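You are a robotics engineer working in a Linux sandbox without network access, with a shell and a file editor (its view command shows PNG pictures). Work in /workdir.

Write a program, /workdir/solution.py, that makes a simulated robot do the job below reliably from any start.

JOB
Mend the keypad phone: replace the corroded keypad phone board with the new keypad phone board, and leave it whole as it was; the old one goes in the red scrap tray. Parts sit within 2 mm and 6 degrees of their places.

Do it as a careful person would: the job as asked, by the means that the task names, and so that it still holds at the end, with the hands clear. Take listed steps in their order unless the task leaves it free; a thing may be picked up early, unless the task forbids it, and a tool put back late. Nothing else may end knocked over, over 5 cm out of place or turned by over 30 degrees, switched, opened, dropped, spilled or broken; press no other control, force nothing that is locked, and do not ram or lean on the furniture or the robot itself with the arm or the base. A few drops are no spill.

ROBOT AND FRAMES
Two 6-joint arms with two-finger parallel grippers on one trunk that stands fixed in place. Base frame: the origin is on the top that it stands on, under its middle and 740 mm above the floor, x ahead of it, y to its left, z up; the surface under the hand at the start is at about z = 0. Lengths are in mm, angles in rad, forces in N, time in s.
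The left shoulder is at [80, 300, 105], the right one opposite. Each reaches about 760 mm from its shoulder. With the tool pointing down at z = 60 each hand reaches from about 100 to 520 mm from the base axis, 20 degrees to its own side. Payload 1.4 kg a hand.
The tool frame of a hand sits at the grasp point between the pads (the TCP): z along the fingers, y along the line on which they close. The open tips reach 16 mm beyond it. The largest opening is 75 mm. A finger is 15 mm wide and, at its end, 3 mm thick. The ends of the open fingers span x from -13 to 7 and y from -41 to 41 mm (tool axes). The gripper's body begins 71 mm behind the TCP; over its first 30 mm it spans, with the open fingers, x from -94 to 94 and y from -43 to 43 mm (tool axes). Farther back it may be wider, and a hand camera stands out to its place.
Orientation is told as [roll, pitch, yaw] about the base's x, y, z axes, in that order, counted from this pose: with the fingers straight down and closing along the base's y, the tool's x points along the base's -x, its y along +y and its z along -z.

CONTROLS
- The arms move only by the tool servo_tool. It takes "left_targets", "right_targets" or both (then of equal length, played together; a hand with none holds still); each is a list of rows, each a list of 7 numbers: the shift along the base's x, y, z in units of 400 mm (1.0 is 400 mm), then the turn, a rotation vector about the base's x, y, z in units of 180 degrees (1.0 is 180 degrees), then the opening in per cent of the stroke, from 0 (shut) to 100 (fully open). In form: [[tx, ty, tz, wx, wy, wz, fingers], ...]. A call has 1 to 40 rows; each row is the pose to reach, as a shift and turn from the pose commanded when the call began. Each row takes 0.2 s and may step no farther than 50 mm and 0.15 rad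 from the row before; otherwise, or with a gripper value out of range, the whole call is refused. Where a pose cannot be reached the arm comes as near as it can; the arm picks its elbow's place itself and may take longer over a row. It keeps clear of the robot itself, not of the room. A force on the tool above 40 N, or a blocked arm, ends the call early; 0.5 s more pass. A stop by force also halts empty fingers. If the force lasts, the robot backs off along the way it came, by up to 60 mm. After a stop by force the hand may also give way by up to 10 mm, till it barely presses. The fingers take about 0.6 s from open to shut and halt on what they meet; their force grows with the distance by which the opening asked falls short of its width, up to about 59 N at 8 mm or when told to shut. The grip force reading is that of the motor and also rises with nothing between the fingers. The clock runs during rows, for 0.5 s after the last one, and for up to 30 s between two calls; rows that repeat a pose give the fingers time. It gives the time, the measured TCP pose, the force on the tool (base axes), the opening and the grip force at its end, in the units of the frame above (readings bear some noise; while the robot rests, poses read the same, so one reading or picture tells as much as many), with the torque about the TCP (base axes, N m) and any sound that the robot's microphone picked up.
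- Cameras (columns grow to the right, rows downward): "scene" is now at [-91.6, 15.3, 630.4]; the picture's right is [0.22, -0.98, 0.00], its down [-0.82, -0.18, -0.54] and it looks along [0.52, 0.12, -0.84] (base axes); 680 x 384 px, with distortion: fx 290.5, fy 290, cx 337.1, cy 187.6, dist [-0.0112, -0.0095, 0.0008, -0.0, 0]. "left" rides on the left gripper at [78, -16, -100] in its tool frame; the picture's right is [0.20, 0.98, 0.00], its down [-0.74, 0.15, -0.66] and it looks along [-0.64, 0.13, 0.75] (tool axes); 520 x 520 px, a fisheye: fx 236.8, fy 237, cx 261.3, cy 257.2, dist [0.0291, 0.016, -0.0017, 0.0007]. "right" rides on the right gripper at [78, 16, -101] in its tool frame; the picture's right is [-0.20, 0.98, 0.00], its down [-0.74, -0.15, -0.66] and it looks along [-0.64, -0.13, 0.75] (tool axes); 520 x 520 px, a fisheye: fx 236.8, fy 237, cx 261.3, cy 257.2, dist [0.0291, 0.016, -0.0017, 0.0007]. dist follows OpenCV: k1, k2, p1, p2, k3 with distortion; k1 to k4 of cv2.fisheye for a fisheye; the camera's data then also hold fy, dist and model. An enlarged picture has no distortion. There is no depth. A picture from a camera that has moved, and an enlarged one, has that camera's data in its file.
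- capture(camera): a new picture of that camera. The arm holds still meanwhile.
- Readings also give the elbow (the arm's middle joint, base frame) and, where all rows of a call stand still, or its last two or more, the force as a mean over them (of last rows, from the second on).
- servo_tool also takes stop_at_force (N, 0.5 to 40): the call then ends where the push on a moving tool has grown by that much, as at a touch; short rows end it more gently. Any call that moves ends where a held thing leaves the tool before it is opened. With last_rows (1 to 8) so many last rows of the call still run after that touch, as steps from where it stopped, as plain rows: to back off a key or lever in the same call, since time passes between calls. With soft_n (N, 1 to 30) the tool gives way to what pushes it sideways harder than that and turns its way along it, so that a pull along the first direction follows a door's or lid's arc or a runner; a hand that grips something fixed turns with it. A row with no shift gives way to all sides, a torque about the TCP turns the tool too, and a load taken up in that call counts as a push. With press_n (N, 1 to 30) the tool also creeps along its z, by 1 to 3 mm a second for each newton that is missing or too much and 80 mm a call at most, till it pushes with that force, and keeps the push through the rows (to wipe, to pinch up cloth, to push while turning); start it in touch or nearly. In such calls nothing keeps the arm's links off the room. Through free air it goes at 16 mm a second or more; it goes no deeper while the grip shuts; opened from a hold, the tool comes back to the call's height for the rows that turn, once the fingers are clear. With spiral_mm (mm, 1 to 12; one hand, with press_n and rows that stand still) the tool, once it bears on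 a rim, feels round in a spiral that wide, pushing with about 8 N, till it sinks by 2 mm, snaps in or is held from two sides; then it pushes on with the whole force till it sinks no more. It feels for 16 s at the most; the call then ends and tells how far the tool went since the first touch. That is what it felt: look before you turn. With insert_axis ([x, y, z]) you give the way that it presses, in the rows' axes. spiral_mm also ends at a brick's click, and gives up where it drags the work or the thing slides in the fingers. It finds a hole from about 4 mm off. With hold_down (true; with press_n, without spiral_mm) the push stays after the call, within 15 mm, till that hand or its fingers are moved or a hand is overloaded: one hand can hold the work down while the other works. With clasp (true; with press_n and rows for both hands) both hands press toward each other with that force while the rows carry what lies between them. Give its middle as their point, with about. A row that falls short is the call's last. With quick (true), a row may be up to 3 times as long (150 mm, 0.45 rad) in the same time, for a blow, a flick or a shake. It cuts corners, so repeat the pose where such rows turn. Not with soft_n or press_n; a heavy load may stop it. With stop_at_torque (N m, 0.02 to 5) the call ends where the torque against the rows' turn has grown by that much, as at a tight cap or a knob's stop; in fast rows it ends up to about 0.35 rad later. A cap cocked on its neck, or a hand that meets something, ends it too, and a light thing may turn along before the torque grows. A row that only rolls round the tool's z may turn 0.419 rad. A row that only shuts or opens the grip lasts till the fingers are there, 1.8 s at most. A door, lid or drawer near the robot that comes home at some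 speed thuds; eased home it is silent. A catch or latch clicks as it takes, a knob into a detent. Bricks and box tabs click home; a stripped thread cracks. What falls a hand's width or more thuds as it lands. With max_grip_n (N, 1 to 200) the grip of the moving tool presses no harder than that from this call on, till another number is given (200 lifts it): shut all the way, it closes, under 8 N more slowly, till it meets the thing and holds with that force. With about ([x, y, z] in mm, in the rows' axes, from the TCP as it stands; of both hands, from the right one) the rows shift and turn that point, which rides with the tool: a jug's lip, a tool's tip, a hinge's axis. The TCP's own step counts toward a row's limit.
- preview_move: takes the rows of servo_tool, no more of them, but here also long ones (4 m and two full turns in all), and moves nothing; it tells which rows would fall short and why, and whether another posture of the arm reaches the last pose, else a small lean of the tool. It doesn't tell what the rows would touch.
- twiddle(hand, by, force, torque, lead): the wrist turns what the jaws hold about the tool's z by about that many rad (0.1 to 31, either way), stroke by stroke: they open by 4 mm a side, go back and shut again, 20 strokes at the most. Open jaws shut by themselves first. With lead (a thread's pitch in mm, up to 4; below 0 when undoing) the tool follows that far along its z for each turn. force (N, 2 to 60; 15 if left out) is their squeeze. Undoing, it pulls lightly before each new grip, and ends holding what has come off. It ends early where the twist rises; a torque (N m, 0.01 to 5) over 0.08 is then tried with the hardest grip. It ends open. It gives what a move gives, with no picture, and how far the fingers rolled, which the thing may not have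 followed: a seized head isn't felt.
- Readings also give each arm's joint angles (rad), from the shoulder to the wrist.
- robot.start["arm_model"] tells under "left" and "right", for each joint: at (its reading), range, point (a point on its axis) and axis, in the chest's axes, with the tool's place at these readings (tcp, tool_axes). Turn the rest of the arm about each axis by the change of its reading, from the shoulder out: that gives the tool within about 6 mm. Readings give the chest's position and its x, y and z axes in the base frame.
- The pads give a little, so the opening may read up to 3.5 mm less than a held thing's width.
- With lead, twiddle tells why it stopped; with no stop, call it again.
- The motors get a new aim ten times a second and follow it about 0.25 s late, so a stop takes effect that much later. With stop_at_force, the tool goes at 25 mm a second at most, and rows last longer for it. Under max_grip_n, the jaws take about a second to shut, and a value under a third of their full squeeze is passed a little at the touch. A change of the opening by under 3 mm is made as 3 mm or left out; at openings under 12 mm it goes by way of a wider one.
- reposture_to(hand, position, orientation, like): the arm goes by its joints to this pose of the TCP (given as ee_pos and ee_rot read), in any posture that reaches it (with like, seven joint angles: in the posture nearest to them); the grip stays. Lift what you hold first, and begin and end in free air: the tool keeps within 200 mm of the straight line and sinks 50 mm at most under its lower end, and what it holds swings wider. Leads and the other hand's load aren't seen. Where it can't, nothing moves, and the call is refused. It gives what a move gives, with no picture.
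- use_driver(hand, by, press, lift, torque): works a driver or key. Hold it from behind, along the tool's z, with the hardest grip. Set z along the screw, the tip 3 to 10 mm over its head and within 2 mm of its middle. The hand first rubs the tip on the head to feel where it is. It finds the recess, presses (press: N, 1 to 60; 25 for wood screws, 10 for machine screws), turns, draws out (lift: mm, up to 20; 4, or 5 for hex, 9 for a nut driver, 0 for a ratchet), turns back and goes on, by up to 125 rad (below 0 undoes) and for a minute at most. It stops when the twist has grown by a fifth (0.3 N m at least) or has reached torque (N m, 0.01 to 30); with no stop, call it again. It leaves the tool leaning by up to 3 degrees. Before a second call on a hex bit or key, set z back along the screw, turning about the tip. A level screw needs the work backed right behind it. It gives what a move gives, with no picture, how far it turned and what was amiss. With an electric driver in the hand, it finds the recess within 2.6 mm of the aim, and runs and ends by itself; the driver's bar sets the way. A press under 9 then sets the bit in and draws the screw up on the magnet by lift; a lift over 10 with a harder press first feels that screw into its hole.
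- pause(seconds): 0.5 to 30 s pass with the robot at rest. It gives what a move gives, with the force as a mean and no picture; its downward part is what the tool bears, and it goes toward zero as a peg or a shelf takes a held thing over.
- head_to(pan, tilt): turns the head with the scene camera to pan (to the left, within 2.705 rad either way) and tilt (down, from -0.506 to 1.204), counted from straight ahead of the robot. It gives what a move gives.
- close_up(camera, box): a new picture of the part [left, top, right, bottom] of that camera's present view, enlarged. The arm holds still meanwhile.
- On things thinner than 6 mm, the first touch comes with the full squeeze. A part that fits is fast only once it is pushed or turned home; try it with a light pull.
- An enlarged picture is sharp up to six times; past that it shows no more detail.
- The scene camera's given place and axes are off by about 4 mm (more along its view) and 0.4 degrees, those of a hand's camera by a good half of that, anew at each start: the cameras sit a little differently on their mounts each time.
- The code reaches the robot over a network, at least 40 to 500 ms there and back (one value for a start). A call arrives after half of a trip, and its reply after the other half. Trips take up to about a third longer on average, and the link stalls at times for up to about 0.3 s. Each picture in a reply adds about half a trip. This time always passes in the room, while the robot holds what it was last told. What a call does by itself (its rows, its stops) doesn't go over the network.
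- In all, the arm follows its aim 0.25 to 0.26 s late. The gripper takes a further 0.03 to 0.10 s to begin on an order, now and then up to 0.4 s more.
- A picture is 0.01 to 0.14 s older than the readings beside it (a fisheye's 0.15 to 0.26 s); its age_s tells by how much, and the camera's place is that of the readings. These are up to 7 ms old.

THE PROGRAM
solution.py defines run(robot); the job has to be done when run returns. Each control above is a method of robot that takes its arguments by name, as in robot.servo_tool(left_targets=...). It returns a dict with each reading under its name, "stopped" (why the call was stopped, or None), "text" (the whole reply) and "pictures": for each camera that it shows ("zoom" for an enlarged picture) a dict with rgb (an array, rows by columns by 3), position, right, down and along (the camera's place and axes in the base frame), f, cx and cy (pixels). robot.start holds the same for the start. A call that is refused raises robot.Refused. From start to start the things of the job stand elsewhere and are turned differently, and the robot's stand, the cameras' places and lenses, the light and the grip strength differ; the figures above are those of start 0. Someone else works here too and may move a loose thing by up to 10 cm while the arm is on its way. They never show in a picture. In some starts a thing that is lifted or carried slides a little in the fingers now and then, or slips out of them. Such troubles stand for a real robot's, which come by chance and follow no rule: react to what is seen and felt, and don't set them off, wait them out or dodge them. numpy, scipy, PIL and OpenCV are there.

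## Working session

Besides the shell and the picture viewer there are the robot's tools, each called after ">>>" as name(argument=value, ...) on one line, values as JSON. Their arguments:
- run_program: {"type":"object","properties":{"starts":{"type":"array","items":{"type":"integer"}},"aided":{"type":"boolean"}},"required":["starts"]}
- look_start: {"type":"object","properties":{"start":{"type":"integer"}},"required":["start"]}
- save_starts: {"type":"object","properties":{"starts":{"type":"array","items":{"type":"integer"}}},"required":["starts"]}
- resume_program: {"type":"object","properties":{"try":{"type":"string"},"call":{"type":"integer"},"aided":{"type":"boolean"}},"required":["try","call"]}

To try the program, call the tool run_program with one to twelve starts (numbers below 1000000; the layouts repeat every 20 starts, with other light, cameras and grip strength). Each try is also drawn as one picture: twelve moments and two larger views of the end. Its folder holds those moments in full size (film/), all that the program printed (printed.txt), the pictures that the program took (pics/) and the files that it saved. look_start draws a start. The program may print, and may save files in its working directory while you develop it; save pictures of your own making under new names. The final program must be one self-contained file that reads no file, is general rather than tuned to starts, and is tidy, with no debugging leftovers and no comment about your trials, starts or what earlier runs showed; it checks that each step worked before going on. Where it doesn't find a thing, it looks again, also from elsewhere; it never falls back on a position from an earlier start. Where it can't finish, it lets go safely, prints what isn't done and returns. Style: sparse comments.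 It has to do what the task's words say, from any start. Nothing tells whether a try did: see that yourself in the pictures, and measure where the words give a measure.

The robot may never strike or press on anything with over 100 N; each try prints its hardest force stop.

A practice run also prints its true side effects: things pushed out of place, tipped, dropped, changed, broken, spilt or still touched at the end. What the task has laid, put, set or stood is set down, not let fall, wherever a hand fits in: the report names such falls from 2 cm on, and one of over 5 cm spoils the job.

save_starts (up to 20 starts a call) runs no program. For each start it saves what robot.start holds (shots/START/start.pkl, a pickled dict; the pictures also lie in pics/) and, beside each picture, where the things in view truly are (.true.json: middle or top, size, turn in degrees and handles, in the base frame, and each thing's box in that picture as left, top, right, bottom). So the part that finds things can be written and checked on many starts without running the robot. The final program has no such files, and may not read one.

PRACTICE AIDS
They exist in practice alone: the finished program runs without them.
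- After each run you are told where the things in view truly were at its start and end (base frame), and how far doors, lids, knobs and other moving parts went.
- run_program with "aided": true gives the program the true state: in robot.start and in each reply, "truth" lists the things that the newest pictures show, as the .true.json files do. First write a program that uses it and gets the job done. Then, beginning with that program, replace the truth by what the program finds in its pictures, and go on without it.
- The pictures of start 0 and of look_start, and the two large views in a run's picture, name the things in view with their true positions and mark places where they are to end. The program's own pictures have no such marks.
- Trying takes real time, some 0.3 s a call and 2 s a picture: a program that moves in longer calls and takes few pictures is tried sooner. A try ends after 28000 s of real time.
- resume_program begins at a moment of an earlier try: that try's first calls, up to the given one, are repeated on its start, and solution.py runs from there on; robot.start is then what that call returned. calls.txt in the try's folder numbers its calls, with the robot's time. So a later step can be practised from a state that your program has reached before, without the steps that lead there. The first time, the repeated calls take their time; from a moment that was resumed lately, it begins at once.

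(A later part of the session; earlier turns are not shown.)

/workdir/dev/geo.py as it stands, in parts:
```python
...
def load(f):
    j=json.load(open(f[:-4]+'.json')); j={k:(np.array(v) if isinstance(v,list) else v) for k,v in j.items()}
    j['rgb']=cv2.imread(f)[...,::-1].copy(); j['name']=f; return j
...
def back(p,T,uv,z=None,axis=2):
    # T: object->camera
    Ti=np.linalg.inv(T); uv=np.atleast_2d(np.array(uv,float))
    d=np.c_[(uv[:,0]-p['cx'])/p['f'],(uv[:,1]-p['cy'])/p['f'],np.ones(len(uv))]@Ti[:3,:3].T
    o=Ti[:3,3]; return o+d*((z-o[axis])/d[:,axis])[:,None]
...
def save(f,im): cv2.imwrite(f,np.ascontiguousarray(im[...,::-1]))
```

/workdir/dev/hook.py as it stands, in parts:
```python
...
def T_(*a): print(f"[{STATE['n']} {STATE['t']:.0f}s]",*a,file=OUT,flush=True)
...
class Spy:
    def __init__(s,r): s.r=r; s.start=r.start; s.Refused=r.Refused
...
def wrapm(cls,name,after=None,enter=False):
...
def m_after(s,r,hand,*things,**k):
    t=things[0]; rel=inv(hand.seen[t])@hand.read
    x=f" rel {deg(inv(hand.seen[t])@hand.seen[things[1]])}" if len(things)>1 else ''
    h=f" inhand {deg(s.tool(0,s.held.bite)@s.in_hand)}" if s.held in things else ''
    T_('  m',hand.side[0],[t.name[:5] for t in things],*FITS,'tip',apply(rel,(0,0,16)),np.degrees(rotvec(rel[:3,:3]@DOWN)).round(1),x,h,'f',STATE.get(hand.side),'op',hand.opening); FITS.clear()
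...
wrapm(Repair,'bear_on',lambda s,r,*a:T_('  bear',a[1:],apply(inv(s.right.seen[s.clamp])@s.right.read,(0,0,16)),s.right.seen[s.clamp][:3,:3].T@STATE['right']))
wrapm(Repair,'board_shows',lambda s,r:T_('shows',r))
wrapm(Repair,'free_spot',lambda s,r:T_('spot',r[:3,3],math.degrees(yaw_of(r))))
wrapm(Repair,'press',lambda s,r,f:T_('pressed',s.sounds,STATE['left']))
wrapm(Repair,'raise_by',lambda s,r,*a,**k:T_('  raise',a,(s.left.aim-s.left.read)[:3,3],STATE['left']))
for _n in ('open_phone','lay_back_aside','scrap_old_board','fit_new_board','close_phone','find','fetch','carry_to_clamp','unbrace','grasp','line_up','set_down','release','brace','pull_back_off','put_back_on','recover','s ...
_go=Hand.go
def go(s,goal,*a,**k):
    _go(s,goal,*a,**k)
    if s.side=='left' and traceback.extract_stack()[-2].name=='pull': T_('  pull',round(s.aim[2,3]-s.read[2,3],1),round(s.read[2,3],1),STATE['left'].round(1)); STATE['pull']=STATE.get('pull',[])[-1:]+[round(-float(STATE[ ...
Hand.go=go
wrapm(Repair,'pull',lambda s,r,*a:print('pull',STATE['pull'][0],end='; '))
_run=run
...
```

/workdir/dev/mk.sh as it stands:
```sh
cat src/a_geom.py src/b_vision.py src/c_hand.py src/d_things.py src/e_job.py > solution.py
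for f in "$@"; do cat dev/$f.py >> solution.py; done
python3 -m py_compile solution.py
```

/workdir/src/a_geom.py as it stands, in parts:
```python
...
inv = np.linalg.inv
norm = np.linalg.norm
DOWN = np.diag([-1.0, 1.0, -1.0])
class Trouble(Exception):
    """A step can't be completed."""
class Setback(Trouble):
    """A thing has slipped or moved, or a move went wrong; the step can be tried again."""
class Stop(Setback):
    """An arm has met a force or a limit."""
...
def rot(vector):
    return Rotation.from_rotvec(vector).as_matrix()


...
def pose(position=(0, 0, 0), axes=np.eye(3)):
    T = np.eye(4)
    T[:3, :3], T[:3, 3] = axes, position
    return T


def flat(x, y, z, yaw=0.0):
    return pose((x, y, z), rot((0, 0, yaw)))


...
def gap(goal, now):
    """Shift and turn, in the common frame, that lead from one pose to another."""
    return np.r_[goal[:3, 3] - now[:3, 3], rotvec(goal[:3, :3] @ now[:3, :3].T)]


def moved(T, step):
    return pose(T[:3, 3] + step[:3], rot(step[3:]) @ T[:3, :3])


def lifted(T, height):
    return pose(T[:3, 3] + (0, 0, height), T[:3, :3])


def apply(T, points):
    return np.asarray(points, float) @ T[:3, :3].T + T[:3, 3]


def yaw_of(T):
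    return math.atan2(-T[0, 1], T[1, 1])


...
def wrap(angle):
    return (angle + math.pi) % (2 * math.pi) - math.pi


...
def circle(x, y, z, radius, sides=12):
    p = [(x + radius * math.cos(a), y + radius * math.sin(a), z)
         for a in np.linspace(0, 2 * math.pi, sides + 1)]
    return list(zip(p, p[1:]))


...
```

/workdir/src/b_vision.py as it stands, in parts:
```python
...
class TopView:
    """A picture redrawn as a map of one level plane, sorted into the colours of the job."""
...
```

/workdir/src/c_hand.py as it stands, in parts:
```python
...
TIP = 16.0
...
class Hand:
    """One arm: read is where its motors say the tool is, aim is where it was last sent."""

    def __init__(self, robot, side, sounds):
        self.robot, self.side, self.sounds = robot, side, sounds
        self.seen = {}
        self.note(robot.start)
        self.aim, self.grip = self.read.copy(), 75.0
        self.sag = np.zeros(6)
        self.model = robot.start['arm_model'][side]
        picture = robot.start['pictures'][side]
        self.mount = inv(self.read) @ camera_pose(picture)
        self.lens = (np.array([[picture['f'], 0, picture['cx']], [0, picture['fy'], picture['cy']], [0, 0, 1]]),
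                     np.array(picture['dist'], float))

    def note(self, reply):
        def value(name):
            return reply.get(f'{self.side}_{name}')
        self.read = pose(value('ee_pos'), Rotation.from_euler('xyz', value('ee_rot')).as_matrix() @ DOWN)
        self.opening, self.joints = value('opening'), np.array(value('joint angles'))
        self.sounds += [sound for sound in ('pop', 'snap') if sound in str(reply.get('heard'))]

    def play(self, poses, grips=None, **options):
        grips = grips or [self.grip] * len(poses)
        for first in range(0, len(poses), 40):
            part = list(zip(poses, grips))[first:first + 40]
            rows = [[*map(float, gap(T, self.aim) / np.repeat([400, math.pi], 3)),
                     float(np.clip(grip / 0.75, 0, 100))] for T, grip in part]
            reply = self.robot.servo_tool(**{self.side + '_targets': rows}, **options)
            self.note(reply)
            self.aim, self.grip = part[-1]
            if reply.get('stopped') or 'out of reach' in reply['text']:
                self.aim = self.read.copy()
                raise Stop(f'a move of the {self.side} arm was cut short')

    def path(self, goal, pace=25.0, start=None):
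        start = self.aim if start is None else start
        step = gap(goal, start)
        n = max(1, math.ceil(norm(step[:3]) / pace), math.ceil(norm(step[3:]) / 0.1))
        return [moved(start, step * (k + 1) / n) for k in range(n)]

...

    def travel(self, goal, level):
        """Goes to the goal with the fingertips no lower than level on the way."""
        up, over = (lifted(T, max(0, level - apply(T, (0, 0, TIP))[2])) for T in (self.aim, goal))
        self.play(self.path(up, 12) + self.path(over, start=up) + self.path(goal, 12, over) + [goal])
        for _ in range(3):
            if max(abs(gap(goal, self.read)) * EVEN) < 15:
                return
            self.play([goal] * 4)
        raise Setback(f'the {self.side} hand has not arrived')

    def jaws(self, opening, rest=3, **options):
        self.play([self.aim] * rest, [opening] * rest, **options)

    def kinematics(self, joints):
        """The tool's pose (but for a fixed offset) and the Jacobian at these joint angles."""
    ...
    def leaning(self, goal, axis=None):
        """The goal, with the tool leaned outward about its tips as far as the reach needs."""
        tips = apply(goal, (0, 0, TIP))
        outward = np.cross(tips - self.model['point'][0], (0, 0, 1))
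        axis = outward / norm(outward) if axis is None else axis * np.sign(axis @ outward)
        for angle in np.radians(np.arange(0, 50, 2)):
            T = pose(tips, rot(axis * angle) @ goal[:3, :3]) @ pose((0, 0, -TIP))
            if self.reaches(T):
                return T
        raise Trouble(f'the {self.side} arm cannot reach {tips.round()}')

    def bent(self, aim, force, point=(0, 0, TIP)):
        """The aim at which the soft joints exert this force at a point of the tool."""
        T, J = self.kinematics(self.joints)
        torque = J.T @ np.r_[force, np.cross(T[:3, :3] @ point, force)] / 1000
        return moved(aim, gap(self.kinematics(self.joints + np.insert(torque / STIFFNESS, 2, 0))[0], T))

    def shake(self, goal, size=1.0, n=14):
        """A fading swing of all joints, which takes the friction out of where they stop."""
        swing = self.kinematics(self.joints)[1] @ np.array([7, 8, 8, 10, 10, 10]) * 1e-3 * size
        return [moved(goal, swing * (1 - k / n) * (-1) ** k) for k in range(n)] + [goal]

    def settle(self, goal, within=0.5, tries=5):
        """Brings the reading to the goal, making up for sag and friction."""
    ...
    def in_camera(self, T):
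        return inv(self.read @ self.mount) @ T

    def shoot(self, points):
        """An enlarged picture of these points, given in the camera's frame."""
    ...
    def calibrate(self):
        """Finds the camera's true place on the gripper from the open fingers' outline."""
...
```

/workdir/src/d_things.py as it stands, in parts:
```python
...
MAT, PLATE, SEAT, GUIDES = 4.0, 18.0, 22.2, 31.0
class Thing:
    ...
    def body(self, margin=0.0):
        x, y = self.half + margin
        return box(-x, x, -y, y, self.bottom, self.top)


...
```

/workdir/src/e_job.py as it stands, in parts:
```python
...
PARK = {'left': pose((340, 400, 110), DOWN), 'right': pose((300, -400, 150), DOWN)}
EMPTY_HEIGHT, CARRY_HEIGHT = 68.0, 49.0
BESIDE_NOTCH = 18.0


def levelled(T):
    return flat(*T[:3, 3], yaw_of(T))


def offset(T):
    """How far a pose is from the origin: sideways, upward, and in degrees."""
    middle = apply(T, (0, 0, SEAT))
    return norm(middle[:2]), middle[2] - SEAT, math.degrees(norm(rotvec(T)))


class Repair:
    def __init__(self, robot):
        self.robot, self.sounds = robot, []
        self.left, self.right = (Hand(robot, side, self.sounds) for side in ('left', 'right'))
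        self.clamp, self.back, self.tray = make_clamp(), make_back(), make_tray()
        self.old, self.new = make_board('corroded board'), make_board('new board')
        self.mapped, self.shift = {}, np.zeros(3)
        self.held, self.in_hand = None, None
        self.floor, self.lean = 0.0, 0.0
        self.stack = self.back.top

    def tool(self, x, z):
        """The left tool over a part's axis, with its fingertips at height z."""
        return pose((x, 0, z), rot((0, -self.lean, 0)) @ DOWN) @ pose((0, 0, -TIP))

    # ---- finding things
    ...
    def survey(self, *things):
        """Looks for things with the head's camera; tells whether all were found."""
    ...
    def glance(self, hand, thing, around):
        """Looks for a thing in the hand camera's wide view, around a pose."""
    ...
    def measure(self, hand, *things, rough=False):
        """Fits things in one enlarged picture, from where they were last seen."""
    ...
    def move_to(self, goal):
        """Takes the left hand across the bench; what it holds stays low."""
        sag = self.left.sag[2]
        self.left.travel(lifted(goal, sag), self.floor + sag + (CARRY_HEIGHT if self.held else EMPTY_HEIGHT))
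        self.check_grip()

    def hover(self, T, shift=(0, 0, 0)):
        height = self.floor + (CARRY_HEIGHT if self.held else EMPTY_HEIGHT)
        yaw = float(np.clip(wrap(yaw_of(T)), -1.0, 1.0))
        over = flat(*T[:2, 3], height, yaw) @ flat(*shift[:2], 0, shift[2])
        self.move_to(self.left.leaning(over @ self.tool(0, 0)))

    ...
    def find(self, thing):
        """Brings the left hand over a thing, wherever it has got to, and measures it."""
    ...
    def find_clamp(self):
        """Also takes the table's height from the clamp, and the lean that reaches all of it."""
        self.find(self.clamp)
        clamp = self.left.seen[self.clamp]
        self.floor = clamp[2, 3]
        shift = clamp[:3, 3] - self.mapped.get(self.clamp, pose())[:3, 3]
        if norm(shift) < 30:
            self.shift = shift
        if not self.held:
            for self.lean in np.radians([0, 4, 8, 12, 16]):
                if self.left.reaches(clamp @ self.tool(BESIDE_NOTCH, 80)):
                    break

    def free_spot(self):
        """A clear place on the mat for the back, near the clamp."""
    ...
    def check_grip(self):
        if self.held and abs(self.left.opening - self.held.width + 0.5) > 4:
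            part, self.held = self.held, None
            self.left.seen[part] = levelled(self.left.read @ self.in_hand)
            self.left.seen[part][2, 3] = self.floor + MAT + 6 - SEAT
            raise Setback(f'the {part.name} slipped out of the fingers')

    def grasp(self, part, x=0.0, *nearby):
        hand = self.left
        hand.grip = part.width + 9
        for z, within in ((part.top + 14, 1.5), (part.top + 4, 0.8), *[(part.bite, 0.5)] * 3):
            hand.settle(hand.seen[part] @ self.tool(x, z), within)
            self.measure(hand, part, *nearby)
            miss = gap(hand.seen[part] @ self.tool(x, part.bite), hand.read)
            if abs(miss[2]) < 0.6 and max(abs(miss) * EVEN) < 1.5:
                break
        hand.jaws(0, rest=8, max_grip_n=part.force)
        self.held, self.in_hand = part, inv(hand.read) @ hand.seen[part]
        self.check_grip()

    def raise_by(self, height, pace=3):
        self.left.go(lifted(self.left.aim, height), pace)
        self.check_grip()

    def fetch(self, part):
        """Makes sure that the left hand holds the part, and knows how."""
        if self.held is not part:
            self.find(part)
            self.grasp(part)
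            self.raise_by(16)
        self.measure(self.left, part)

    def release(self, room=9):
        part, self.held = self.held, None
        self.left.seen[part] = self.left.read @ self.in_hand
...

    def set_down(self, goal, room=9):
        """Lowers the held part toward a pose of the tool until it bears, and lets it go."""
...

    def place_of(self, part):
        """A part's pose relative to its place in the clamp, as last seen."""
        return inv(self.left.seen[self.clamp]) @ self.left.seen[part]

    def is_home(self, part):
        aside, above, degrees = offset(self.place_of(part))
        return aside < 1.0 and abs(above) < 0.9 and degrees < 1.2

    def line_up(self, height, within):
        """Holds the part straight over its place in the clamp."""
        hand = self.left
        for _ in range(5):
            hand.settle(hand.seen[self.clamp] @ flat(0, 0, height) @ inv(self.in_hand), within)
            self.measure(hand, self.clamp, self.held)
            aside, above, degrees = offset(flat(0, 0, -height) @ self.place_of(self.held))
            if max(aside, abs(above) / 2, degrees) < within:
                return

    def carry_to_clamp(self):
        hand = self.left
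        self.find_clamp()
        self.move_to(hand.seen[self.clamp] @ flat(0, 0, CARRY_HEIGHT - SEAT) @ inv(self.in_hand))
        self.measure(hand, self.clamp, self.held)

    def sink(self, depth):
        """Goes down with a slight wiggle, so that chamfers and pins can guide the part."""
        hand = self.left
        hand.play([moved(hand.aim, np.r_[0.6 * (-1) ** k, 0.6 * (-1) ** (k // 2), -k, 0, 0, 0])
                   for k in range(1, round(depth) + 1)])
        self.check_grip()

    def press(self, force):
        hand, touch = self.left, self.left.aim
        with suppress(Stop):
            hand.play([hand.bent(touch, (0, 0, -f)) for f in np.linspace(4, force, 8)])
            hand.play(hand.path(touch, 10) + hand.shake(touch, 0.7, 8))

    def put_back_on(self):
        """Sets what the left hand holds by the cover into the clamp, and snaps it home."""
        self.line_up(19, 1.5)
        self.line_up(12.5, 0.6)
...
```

View /workdir/pics/m.png

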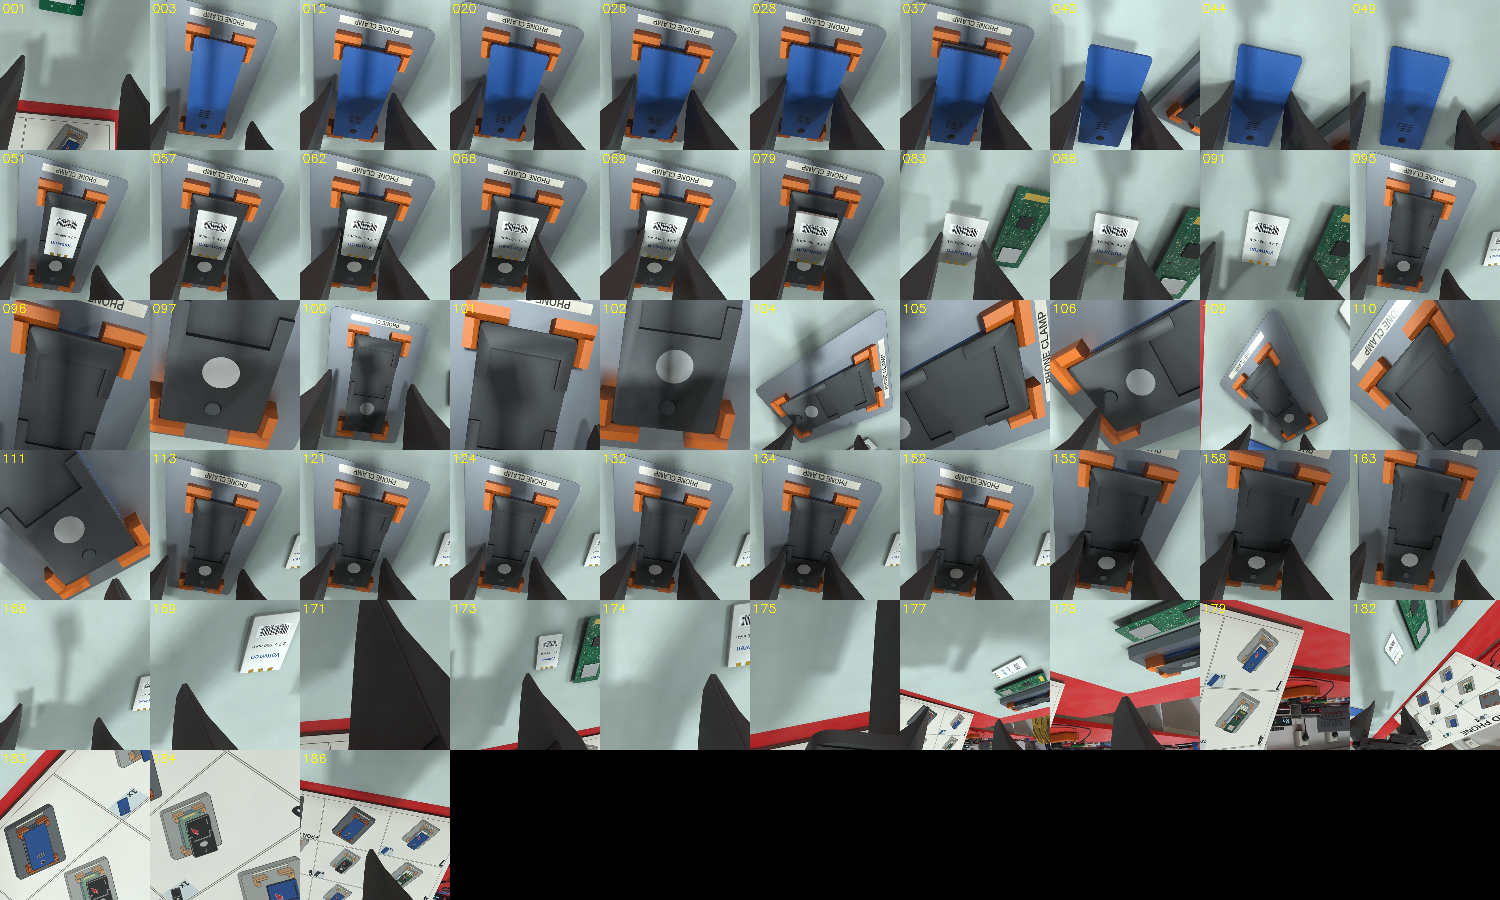

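```bash
cd /workdir && cat > dev/w10.py <<'EOF'
exec(open('dev/lib.py').read())
im=np.full((3*260,6*260,3),255,np.uint8)
for r,s in enumerate((12,9,15)):
    LOG,model=pickle.load(open(f'runs/027_start{s}/log.pkl','rb'))
    H=Hand.__new__(Hand); H.model=model
    L=[l for l in LOG if l[0]=='sweep']
    J=H.kinematics(L[0][3])[1]; base=L[0][1]
    A=np.array([np.linalg.solve(J,gap(l[1],base)) for l in L])*1e3; Q=np.array([np.linalg.solve(J,gap(l[2],base)) for l in L])*1e3
    for j in range(6):
        o=np.array([j*260+130,r*260+130])
        for g in range(-20,21,10): cv2.line(im,(o[0]-125,o[1]-g*5),(o[0]+125,o[1]-g*5),(220,220,220)); cv2.line(im,(o[0]+g*5,o[1]-125),(o[0]+g*5,o[1]+125),(220,220,220))
        P=(np.c_[A[:,j]*5,-(Q[:,j]-A[:,j])*5*2]+o).astype(np.int32)
        cv2.polylines(im,[P],False,(0,0,255),1,cv2.LINE_AA)
        for p in P: cv2.circle(im,tuple(map(int,p)),2,(255,0,0),-1)
save('pics/m.png',im)
EOF
python3 dev/w10.py; ls runs/005_start9/pics | tail -12; ls runs/00[2-7]*/pics | grep -c .
```

```text
046_zoom.json
046_zoom.png
051_zoom.json
051_zoom.png
052_zoom.json
052_zoom.png
053_right.json
053_right.png
054_zoom.json
054_zoom.png
055_zoom.json
055_zoom.png
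182
```

View /workdir/pics/m.png

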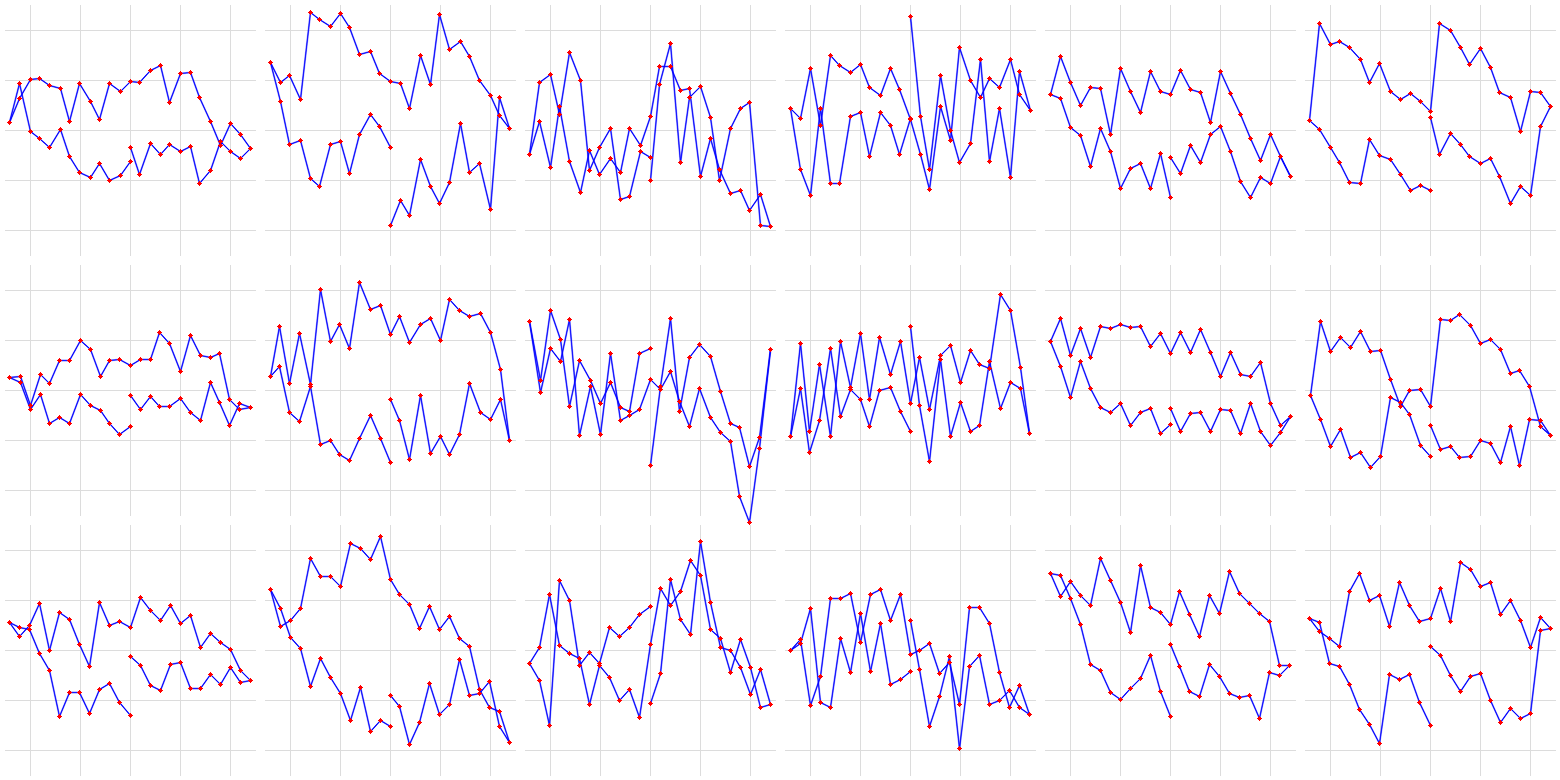

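```bash
cd /workdir && cp src/e_job.py old/e_job_024.py && cp src/c_hand.py old/c_hand_024.py && python3 - <<'EOF'
import re
p='src/c_hand.py'; s=open(p).read()
s=s.replace('''    def __init__(self, robot, side, sounds):
        self.robot, self.side, self.sounds = robot, side, sounds
        self.seen = {}
''','''    def __init__(self, robot, side, pair):
        self.robot, self.side, self.pair = robot, side, pair
        self.seen, self.snaps = {}, 0
''')
s=s.replace('''        self.sounds += [sound for sound in ('pop', 'snap') if sound in str(reply.get('heard'))]
''','''        self.force = np.array(value('wrist_force'))
        self.snaps += 'snap' in str(reply.get('heard'))
''')
s=s.replace('''            self.note(reply)
            self.aim, self.grip = part[-1]
            if reply.get('stopped') or 'out of reach' in reply['text']:
                self.aim = self.read.copy()
                raise Stop(f'a move of the {self.side} arm was cut short')
''','''            self.aim, self.grip = part[-1]
            for hand in self.pair:
                hand.note(reply)
            if reply.get('stopped') or 'out of reach' in reply['text']:
                for hand in self.pair:
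                    hand.aim = hand.bent(hand.read, -hand.force)
                raise Stop(f'a move of the {self.side} arm was cut short')
''')
s=s.replace('''        up, over = (lifted(T, max(0, level - apply(T, (0, 0, TIP))[2])) for T in (self.aim, goal))
''','''        up, over = (self.at_least(T, level) for T in (self.aim, goal))
''')
s=s.replace('''    def travel(self, goal, level):
''','''    def at_least(self, T, level):
        rise = level - apply(T, (0, 0, TIP))[2]
        return self.leaning(lifted(T, rise)) if rise > 1 else T

    def travel(self, goal, level):
''')
s=s.replace('''        raise Setback(f'the {self.side} hand has not arrived')
''','''        self.aim = self.bent(self.read, -self.force)
        raise Setback(f'the {self.side} hand has not arrived')
''')
s=s.replace('''        raise Trouble(f'the {self.side} arm cannot reach {tips.round()}')
''','''        return goal
''')
open(p,'w').write(s)

p='src/e_job.py'; s=open(p).read()
s=s.replace("BESIDE_NOTCH = 18.0\n","PULLS = 16\n")
s=s.replace('''        self.robot, self.sounds = robot, []
        self.left, self.right = (Hand(robot, side, self.sounds) for side in ('left', 'right'))
''','''        self.robot, self.hands = robot, []
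        self.hands += [Hand(robot, side, self.hands) for side in ('left', 'right')]
        self.left, self.right = self.hands
''')
s=s.replace('''        self.stack = self.back.top

    def tool(self, x, z):
        """The left tool over a part's axis, with its fingertips at height z."""
        return pose((x, 0, z), rot((0, -self.lean, 0)) @ DOWN) @ pose((0, 0, -TIP))
''','''        self.stack, self.board_seat, self.braced = self.back.top, pose(), False

    def tool(self, z):
        """The left tool over a part's middle, with its fingertips at height z."""
        return pose((0, 0, z), rot((0, -self.lean, 0)) @ DOWN) @ pose((0, 0, -TIP))
''')
s=s.replace("self.tool(0, 0)","self.tool(0)").replace("self.tool(BESIDE_NOTCH, ","self.tool(").replace("self.tool(x, ","self.tool(")
s=s.replace("def grasp(self, part, x=0.0, *nearby):","def grasp(self, part, *nearby):")
a=s.index("    def place_of(self, part):")
s=s[:a]+'''    def place_of(self, part):
        """A part's pose relative to its place in the clamp, as last seen."""
        return inv(self.place_for(part)) @ self.left.seen[part]

    def place_for(self, part):
        return self.left.seen[self.clamp] @ (self.board_seat if part is self.new else pose())

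    def is_home(self, part, slack=1.0):
        aside, above, degrees = offset(self.place_of(part))
        return max(aside, abs(above), degrees / 1.5) < slack

    def over_place(self, height, sideways=0.0):
        """The tool's pose that holds the part at this height over its place."""
        return self.place_for(self.held) @ flat(0, sideways, height) @ inv(self.in_hand)

    def line_up(self, height, within):
        for _ in range(4):
            self.left.settle(self.over_place(height), within)
            self.measure(self.left, self.clamp, self.held)
            aside, above, degrees = offset(flat(0, 0, -height) @ self.place_of(self.held))
            if max(aside, abs(above) / 2, degrees) < within:
                return

    def carry_to_clamp(self):
        self.move_to(self.over_place(CARRY_HEIGHT - SEAT))
        self.measure(self.left, self.clamp, self.held)

    def press(self, force):
        hand, touch = self.left, self.left.aim
        with suppress(Stop):
            hand.play([hand.bent(touch, (0, 0, -f)) for f in np.linspace(4, force, 8)])
            hand.play(hand.path(touch, 10) + hand.shake(touch, 0.7, 8))
            return
        hand.go(touch, pace=10)

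    def seat_back(self):
        """Lowers the held back between the guides, with a slight wiggle, and presses it home."""
        hand = self.left
        self.line_up(19, 1.5)
        self.line_up(12.5, 0.8)
        hand.play([moved(hand.aim, np.r_[0.6 * (-1) ** k, 0.6 * (-1) ** (k // 2), -k, 0, 0, 0])
                   for k in range(1, 15)])
        self.measure(hand, self.clamp, self.back)
        if not self.is_home(self.back, slack=6):
            raise Setback('the back has not gone between the guides')
        self.press(28)
        self.stack = self.back.top

    def back_in_clamp(self):
        hand = self.left
        if self.held:
            return False
        hand.seen.setdefault(self.back, hand.seen[self.clamp])
        if norm(self.place_of(self.back)[:2, 3]) < 20:
            with suppress(Setback):
                self.measure(hand, self.clamp, self.back)
                return self.is_home(self.back, slack=3.5)
        return False

    # ---- opening the phone

    def brace_pose(self, y, z):
        """The right tool slanting in from the side, with its tips at (y, z) over the clamp's plate."""
        clamp = self.right.seen[self.clamp]
        tips = apply(clamp, (-24, y, z))
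        away = tips - self.right.model['point'][0]
        askew = wrap(math.atan2(away[1], away[0]) - math.pi / 2 - yaw_of(clamp))
        swivel = np.clip(min(-0.3, 0.3 * askew), askew - 0.26, askew + 1.0)
        axes = clamp[:3, :3] @ rot((0, 0, swivel)) @ rot((math.pi / 4, 0, 0)) @ DOWN
        return pose(tips, axes) @ pose((0, 0, -TIP))

    def brace(self):
        """Holds the clamp down with the right fingertips, since the clips are stronger than its weight."""
        hand = self.right
        self.move_to(PARK['left'])
        hand.seen[self.clamp] = levelled(self.left.seen[self.clamp])
        hand.seen[self.clamp][2, 3] = 0
        hand.grip = 75
        hand.travel(self.brace_pose(-40, 90), 90)
        if not self.glance(hand, self.clamp, hand.seen[self.clamp]):
            raise Setback('the right hand does not see the clamp')
        self.measure(hand, self.clamp, rough=True)
        hand.grip = 0
        for y, z, within in ((-42, 45, 2.0), (-33, 24, 1.0)):
            hand.settle(self.brace_pose(y, z), within)
            self.measure(hand, self.clamp)
        touch = moved(hand.aim, gap(self.brace_pose(-31.5, PLATE), hand.read))
        self.braced = True
        hand.play(hand.path(touch, 2) + hand.shake(touch, 0.5, 8))
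        hand.go(hand.bent(touch, (0, 0, -11)), pace=4)
        if hand.force[2] < 5:
            raise Setback('the right hand does not bear on the clamp')

    def unbrace(self):
        hand = self.right
        if self.braced:
            hand.go(self.brace_pose(-33, PLATE + 4), pace=5)
            hand.go(self.brace_pose(-44, 34), pace=5)
            self.braced = False
        if self.clamp in hand.seen:
            hand.travel(PARK['right'], 80)
            del hand.seen[self.clamp]

    def pull(self):
        """Pulls on the frame, harder and harder, until it comes up."""
        hand, start, level = self.left, self.left.aim, self.left.read[2, 3]
        for height in range(9, 58, 3):
            hand.go(lifted(start, height))
            self.check_grip()
            if hand.read[2, 3] > level + 12:
                return
        raise Setback('the frame does not let go')

    def board_shows(self):
        """Whether a board lies open in the clamp, judged past the side of the held back."""
        hand = self.left
        self.stack = self.old.top
        self.move_to(self.over_place(CARRY_HEIGHT - SEAT, sideways=45))
        self.measure(hand, self.clamp, self.back)
        T = hand.in_camera(hand.seen[self.clamp])
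        shot = hand.shoot(apply(T, self.clamp.body()))
        tones = TopView(shot, inv(T), (-26, -8), (60, 50), self.old.top).tones
        return (tones['green'] + tones['gold'])[20:30, 21:39].mean() > 0.3

    def open_phone(self):
        """Pulls frame, battery and cover off as one. If the shell comes along, it is pressed back first."""
        self.find_clamp()
        if self.back_in_clamp():
            self.brace()
            self.hover(self.left.seen[self.clamp])
            self.measure(self.left, self.clamp, self.back)
            self.grasp(self.back, self.clamp)
            self.pull()
        else:
            self.fetch(self.back)
        for _ in range(PULLS):
            if self.board_shows():
                return self.unbrace()
            self.carry_to_clamp()
            self.seat_back()
            if not self.braced:
                raise Setback('the phone had come out of the clamp')
            self.pull()
        raise Setback('the frame stays on the shell')

    def lay_aside(self, part):
        self.fetch(part)
        spot = self.free_spot()
        self.move_to(lifted(spot @ inv(self.in_hand), 30))
        self.measure(self.left, part)
        self.set_down(spot @ inv(self.in_hand))
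        self.measure(self.left, part)

    # ---- the boards

    def scrap_old_board(self):
        hand, board = self.left, self.old
        if board not in hand.seen:
            self.find_clamp()
            hand.seen[board] = hand.seen[self.clamp]
            self.find(board)
            self.measure(hand, self.clamp, board)
            if self.is_home(board, slack=4):
                self.board_seat = self.place_of(board)
        self.fetch(board)
        self.find(self.tray)
        for height in (22, 0):
            tray = hand.seen[self.tray]
            goal = hand.leaning(tray @ flat(0, 0, 10 - SEAT + 24) @ inv(self.in_hand), tray[:3, 0])
            if height:
                hand.settle(goal, 2.0)
                self.measure(hand, self.tray, board)
        lean = math.acos(min(1, (goal @ self.in_hand)[:3, 2] @ tray[:3, 2]))
        self.set_down(lifted(goal, -24 + 21.5 * math.sin(lean)), room=7)
        hand.seen[board] = hand.seen[self.tray] @ flat(0, 0, 8 - SEAT)
        self.measure(hand, self.tray, board)
        corners = apply(inv(hand.seen[self.tray]) @ hand.seen[board], board.body())
        if (abs(corners[:, :2]) > self.tray.half).any() or corners[:, 2].mean() > 18:
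            raise Setback('the corroded board is not inside the tray')

    def work_onto_pins(self):
        """Rests the board lightly on the pins and shifts it until they enter its holes."""
        hand = self.left
        aim = moved(hand.aim, gap(self.over_place(-2), hand.read))
        for _ in range(8):
            hand.play(hand.path(aim, 1.0) + hand.shake(aim))
            self.measure(hand, self.clamp, self.new)
            if offset(self.place_of(self.new))[1] < 1.0:
                return
            aim = moved(aim, gap(self.over_place(0), hand.read) * (0.7, 0.7, 0, 0.5, 0.5, 0.5) - (0, 0, 0.3, 0, 0, 0))
        raise Setback('the pins do not enter the new board')

    def fit_new_board(self):
        self.fetch(self.new)
        self.find_clamp()
        self.carry_to_clamp()
        self.line_up(14, 1.5)
        self.line_up(5, 0.7)
        self.work_onto_pins()
        self.release()
        self.measure(self.left, self.clamp, self.new)
        if not self.is_home(self.new, slack=1.4):
            raise Setback('the new board is not on its pins')

    # ---- closing the phone

    def press_cover(self, force):
        hand = self.left
        hand.grip = 0
        hand.settle(hand.seen[self.clamp] @ self.tool(self.back.top + 6), 1.5)
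        hand.go(lifted(hand.aim, -7), pace=2)
        self.press(force)
        self.raise_by(22, pace=5)
        hand.jaws(60)
        self.measure(hand, self.clamp, self.back)

    def close_phone(self):
        hand = self.left
        if not self.back_in_clamp():
            self.fetch(self.back)
            self.find_clamp()
            self.carry_to_clamp()
            hand.snaps = 0
            self.seat_back()
            self.release()
        for force in (30, 33, 35):
            before = hand.snaps
            self.press_cover(force)
            if self.is_home(self.back) and hand.snaps == before > 0:
                return
        if not self.is_home(self.back):
            raise Setback('the back has not snapped home')

    # ---- the whole

    def recover(self):
        """Gets both hands clear after a setback; the left keeps what it holds, unless that is in its seat."""
        hand = self.left
        if self.held is self.back:
            hand.seen[self.back] = hand.read @ self.in_hand
            if self.is_home(self.back, slack=6):
                hand.go(hand.read, pace=5)
                self.stack = self.back.top
                self.release()
        if not self.held:
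            hand.jaws(max(hand.opening, 56))
        hand.go(hand.at_least(hand.aim, self.floor + (CARRY_HEIGHT if self.held else EMPTY_HEIGHT)), pace=6)
        self.unbrace()

    def attempt(self, step, tries=6):
        for left in reversed(range(tries)):
            try:
                return step()
            except (Setback, self.robot.Refused) as setback:
                if not left:
                    raise Trouble(setback)
                print(f'{setback}; trying again')
                with suppress(Setback, self.robot.Refused):
                    self.recover()

    def prepare(self):
        for hand in self.hands:
            for _ in range(3):
                if hand.calibrate():
                    break
                hand.go(moved(hand.aim, np.array([-40.0, 20, 0, 0, 0, 0])))
        self.survey(self.clamp, self.new, self.tray)

    def withdraw(self):
        for step in (self.recover, lambda: self.held and self.lay_aside(self.held),
                     lambda: self.move_to(PARK['left'])):
            with suppress(Trouble, self.robot.Refused):
                step()

    def run(self):
        steps = [('find the things', self.prepare),
                 ('open the phone', self.open_phone),
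                 ('lay its back aside', lambda: self.lay_aside(self.back)),
                 ('scrap the corroded board', self.scrap_old_board),
                 ('fit the new board', self.fit_new_board),
                 ('close the phone', self.close_phone)]
        try:
            while steps:
                self.attempt(steps[0][1])
                del steps[0]
            print('The phone is mended.')
        except Trouble as trouble:
            print(f'Stopped, as {trouble}. Not done: {", ".join(name for name, _ in steps)}.')
        self.withdraw()


def run(robot):
    Repair(robot).run()
'''
open(p,'w').write(s)

p='dev/hook.py'; s=open(p).read()
s=s.replace("s.tool(0,s.held.bite)","s.tool(s.held.bite)")
s=re.sub(r"wrapm\(Repair,'bear_on'.*\n","wrapm(Repair,'brace',lambda s,r:T_('  bear',apply(inv(s.right.seen[s.clamp])@s.right.read,(0,0,16)),s.right.seen[s.clamp][:3,:3].T@STATE['right']))\n",s)
s=s.replace("wrapm(Repair,'board_shows',lambda s,r:T_('shows',r))","wrapm(Repair,'board_shows',lambda s,r:(T_('shows',r),print('F' if r else 'S',end=' ')))")
s=s.replace("T_('pressed',s.sounds,STATE['left'])","T_('pressed',f,s.left.snaps,STATE['left'])")
s=s.replace("'lay_back_aside'","'lay_aside'").replace("'pull_back_off','put_back_on'","'seat_back','work_onto_pins','press_cover','withdraw'")
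s=s.replace("print('pull',STATE['pull'][0],end='; ')","print(round(STATE['pull'][0]),end='')")
open(p,'w').write(s)
EOF
sh dev/mk.sh hook; grep -n "tool(" src/e_job.py
```

```text
33:    def tool(self, z):
120:        self.move_to(self.left.leaning(over @ self.tool(0)))
164:                if self.left.reaches(clamp @ self.tool(80)):
187:                    and self.left.reaches(T @ self.tool(EMPTY_HEIGHT), 0.1)):
204:            hand.settle(hand.seen[part] @ self.tool(z), within)
206:            miss = gap(hand.seen[part] @ self.tool(part.bite), hand.read)
451:        hand.settle(hand.seen[self.clamp] @ self.tool(self.back.top + 6), 1.5)
```

>>> run_program(starts=[12,15,4,7], aided=true)

```text
start 12: the program ran to its end; ended at 566 s after 248 calls; force stops 0; side effects: none; picture: runs/028_start12/film.png
truly, at the start (base frame, mm): phone clamp middle [402.0, 68.0, 18.0], turned -128.0 degrees; new keypad phone board middle [328.0, 307.0, 15.0], turned -91.0 degrees; blue front shell middle [402.0, 68.0, 22.0], turned -128.0 degrees; black middle frame middle [402.0, 68.0, 26.0], turned -128.0 degrees; blue battery cover middle [402.0, 68.0, 31.0], turned -128.0 degrees; red scrap tray inside top [323.0, -133.0, 8.0], turned -91.0 degrees; water damage lesson board middle [346.0, 137.0, 7.0], turned -91.0 degrees; red scrap tray middle [323.0, -133.0, 14.0], turned -91.0 degrees; leaflet middle [635.0, 144.0, 133.0], turned -91.0 degrees
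truly, at the end (base frame, mm): phone clamp middle [402.0, 68.0, 18.0], turned -128.0 degrees; new keypad phone board middle [402.0, 68.0, 24.0], turned -128.0 degrees; blue front shell middle [402.0, 68.0, 22.0], turned -128.0 degrees; black middle frame middle [402.0, 68.0, 26.0], turned -128.0 degrees; blue battery cover middle [402.0, 68.0, 31.0], turned -128.0 degrees; corroded keypad phone board middle [323.0, -132.0, 10.0], turned -90.0 degrees; red scrap tray inside top [323.0, -133.0, 8.0], turned -91.0 degrees; water damage lesson board middle [346.0, 137.0, 7.0], turned -91.0 degrees; red scrap tray middle [323.0, -133.0, 14.0], turned -91.0 degrees; leaflet middle [635.0, 144.0, 133.0], turned -91.0 degrees
1F the back has not gone between the guides; trying again
the back has not gone between the guides; trying again
The phone is mended.

start 15: the program ran to its end; ended at 255 s after 142 calls; force stops 0; side effects: none; picture: runs/028_start15/film.png
truly, at the start (base frame, mm): phone clamp middle [363.0, 74.0, 18.0], turned -37.0 degrees; new keypad phone board middle [334.0, 214.0, 15.0], turned -91.0 degrees; blue front shell middle [363.0, 74.0, 22.0], turned -37.0 degrees; black middle frame middle [363.0, 74.0, 26.0], turned -37.0 degrees; blue battery cover middle [363.0, 74.0, 31.0], turned -37.0 degrees; red scrap tray inside top [326.0, -226.0, 8.0], turned -91.0 degrees; red scrap tray middle [326.0, -226.0, 14.0], turned -91.0 degrees; water damage lesson board middle [351.0, 44.0, 7.0], turned -91.0 degrees; leaflet middle [635.0, 50.0, 133.0], turned -90.0 degrees
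truly, at the end (base frame, mm): phone clamp middle [363.0, 73.0, 18.0], turned -38.0 degrees; small display module middle [379.0, 94.0, 21.0], turned -37.0 degrees; rubber key sheet middle [348.0, 53.0, 21.0], turned -37.0 degrees; new keypad phone board middle [334.0, 214.0, 15.0], turned -91.0 degrees; blue front shell middle [363.0, 73.0, 22.0], turned -37.0 degrees; black middle frame middle [275.0, -63.0, 8.0], turned -88.0 degrees; blue battery cover middle [274.0, -63.0, 13.0], turned -88.0 degrees; corroded keypad phone board middle [327.0, -227.0, 10.0], turned -92.0 degrees; red scrap tray inside top [326.0, -226.0, 8.0], turned -91.0 degrees; red scrap tray middle [326.0, -226.0, 14.0], turned -91.0 degrees; water damage lesson board middle [351.0, 44.0, 7.0], turned -91.0 degrees
9S 16F REACH 109 row 5 (row 5: the arm can't take that pose from this posture; short by 5.0 mm and 0.0 rad)
a move of the left arm was cut short; trying again
REACH 115 row 1 (row 1: the arm can't take that pose from this posture; short by 7.0 mm and 0.105 ra
a move of the left arm was cut short; trying again
REACH 121 row 1 (row 1: the arm can't take that pose from this posture; short by 7.0 mm and 0.087 ra
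a move of the left arm was cut short; trying again
REACH 127 row 1 (row 1: the arm can't take that pose from this posture; short by 7.0 mm and 0.087 ra
a move of the left arm was cut short; trying again
REACH 133 row 1 (row 1: the arm can't take that pose from this posture; short by 6.0 mm and 0.087 ra
a move of the left arm was cut short; trying again
REACH 139 row 1 (row 1: the arm can't take that pose from this posture; short by 7.0 mm and 0.087 ra
Stopped, as a move of the left arm was cut short. Not done: scrap the corroded board, fit the new board, close the phone.

start 4: the program ran to its end; ended at 226 s after 126 calls; force stops 1, the hardest at 40 N; side effects: none; picture: runs/028_start4/film.png
truly, at the start (base frame, mm): phone clamp middle [331.0, 88.0, 18.0], turned -55.0 degrees; new keypad phone board middle [340.0, 300.0, 15.0], turned -90.0 degrees; blue front shell middle [331.0, 88.0, 22.0], turned -55.0 degrees; black middle frame middle [331.0, 88.0, 26.0], turned -55.0 degrees; blue battery cover middle [331.0, 88.0, 31.0], turned -55.0 degrees; red scrap tray inside top [343.0, -140.0, 8.0], turned -90.0 degrees; water damage lesson board middle [361.0, 130.0, 7.0], turned -90.0 degrees; red scrap tray middle [343.0, -140.0, 14.0], turned -90.0 degrees; leaflet middle [642.0, 174.0, 133.0], turned -90.0 degrees
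truly, at the end (base frame, mm): phone clamp middle [332.0, 88.0, 18.0], turned -55.0 degrees; small display module middle [353.0, 103.0, 21.0], turned -55.0 degrees; rubber key sheet middle [311.0, 74.0, 21.0], turned -55.0 degrees; new keypad phone board middle [340.0, 300.0, 15.0], turned -90.0 degrees; blue front shell middle [332.0, 88.0, 22.0], turned -55.0 degrees; black middle frame middle [418.0, -3.0, 8.0], turned -57.0 degrees; blue battery cover middle [418.0, -3.0, 13.0], turned -57.0 degrees; corroded keypad phone board middle [334.0, -156.0, 20.0], turned 176.0 degrees; red scrap tray inside top [343.0, -140.0, 8.0], turned -90.0 degrees; water damage lesson board middle [362.0, 130.0, 7.0], turned -90.0 degrees; red scrap tray middle [343.0, -140.0, 14.0], turned -90.0 degrees; leaflet middle [642.0, 174.0, 133.0], turned -90.0 degrees
9S 12F REACH 104 row 1 (row 1: the arm can't take that pose from this posture; short by 6.0 mm and 0.035 ra
a move of the left arm was cut short; trying again
STOP 107 stopped in row 3 (left hand): the force on the tool passed its limit at 40 N (the readings
a move of the left arm was cut short; trying again
the left hand has not arrived; trying again
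STOP 119 stopped in row 17 (left hand): the held thing left the tool; the commanded pose is now the
a move of the left arm was cut short; trying again
the corroded board slipped out of the fingers; trying again
REACH 123 row 4 (row 4: the arm can't take that pose from this posture; short by 3.0 mm and 0.087 ra
Stopped, as a move of the left arm was cut short. Not done: scrap the corroded board, fit the new board, close the phone.

start 7: the program ran to its end; ended at 774 s after 343 calls; force stops 0; side effects: none; picture: runs/028_start7/film.png
truly, at the start (base frame, mm): phone clamp middle [367.0, 154.0, 18.0], turned -132.0 degrees; new keypad phone board middle [329.0, 299.0, 15.0], turned -89.0 degrees; blue front shell middle [367.0, 154.0, 22.0], turned -132.0 degrees; black middle frame middle [367.0, 154.0, 26.0], turned -132.0 degrees; blue battery cover middle [367.0, 154.0, 31.0], turned -132.0 degrees; red scrap tray inside top [337.0, -141.0, 8.0], turned -89.0 degrees; red scrap tray middle [337.0, -141.0, 14.0], turned -89.0 degrees; water damage lesson board middle [352.0, 130.0, 7.0], turned -89.0 degrees; leaflet middle [635.0, 150.0, 133.0], turned -90.0 degrees
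truly, at the end (base frame, mm): phone clamp middle [367.0, 154.0, 18.0], turned -132.0 degrees; new keypad phone board middle [367.0, 154.0, 24.0], turned -133.0 degrees; blue front shell middle [367.0, 154.0, 22.0], turned -133.0 degrees; black middle frame middle [367.0, 154.0, 26.0], turned -132.0 degrees; blue battery cover middle [367.0, 154.0, 31.0], turned -132.0 degrees; corroded keypad phone board middle [335.0, -149.0, 10.0], turned -90.0 degrees; red scrap tray inside top [337.0, -148.0, 8.0], turned -90.0 degrees; water damage lesson board middle [352.0, 130.0, 7.0], turned -89.0 degrees; red scrap tray middle [337.0, -148.0, 14.0], turned -90.0 degrees; leaflet middle [635.0, 150.0, 133.0], turned -90.0 degrees
11S 14S 14S 12S 14S 11F the back has not gone between the guides; trying again
the back has not gone between the guides; trying again
the back has not gone between the guides; trying again
The phone is mended.
```

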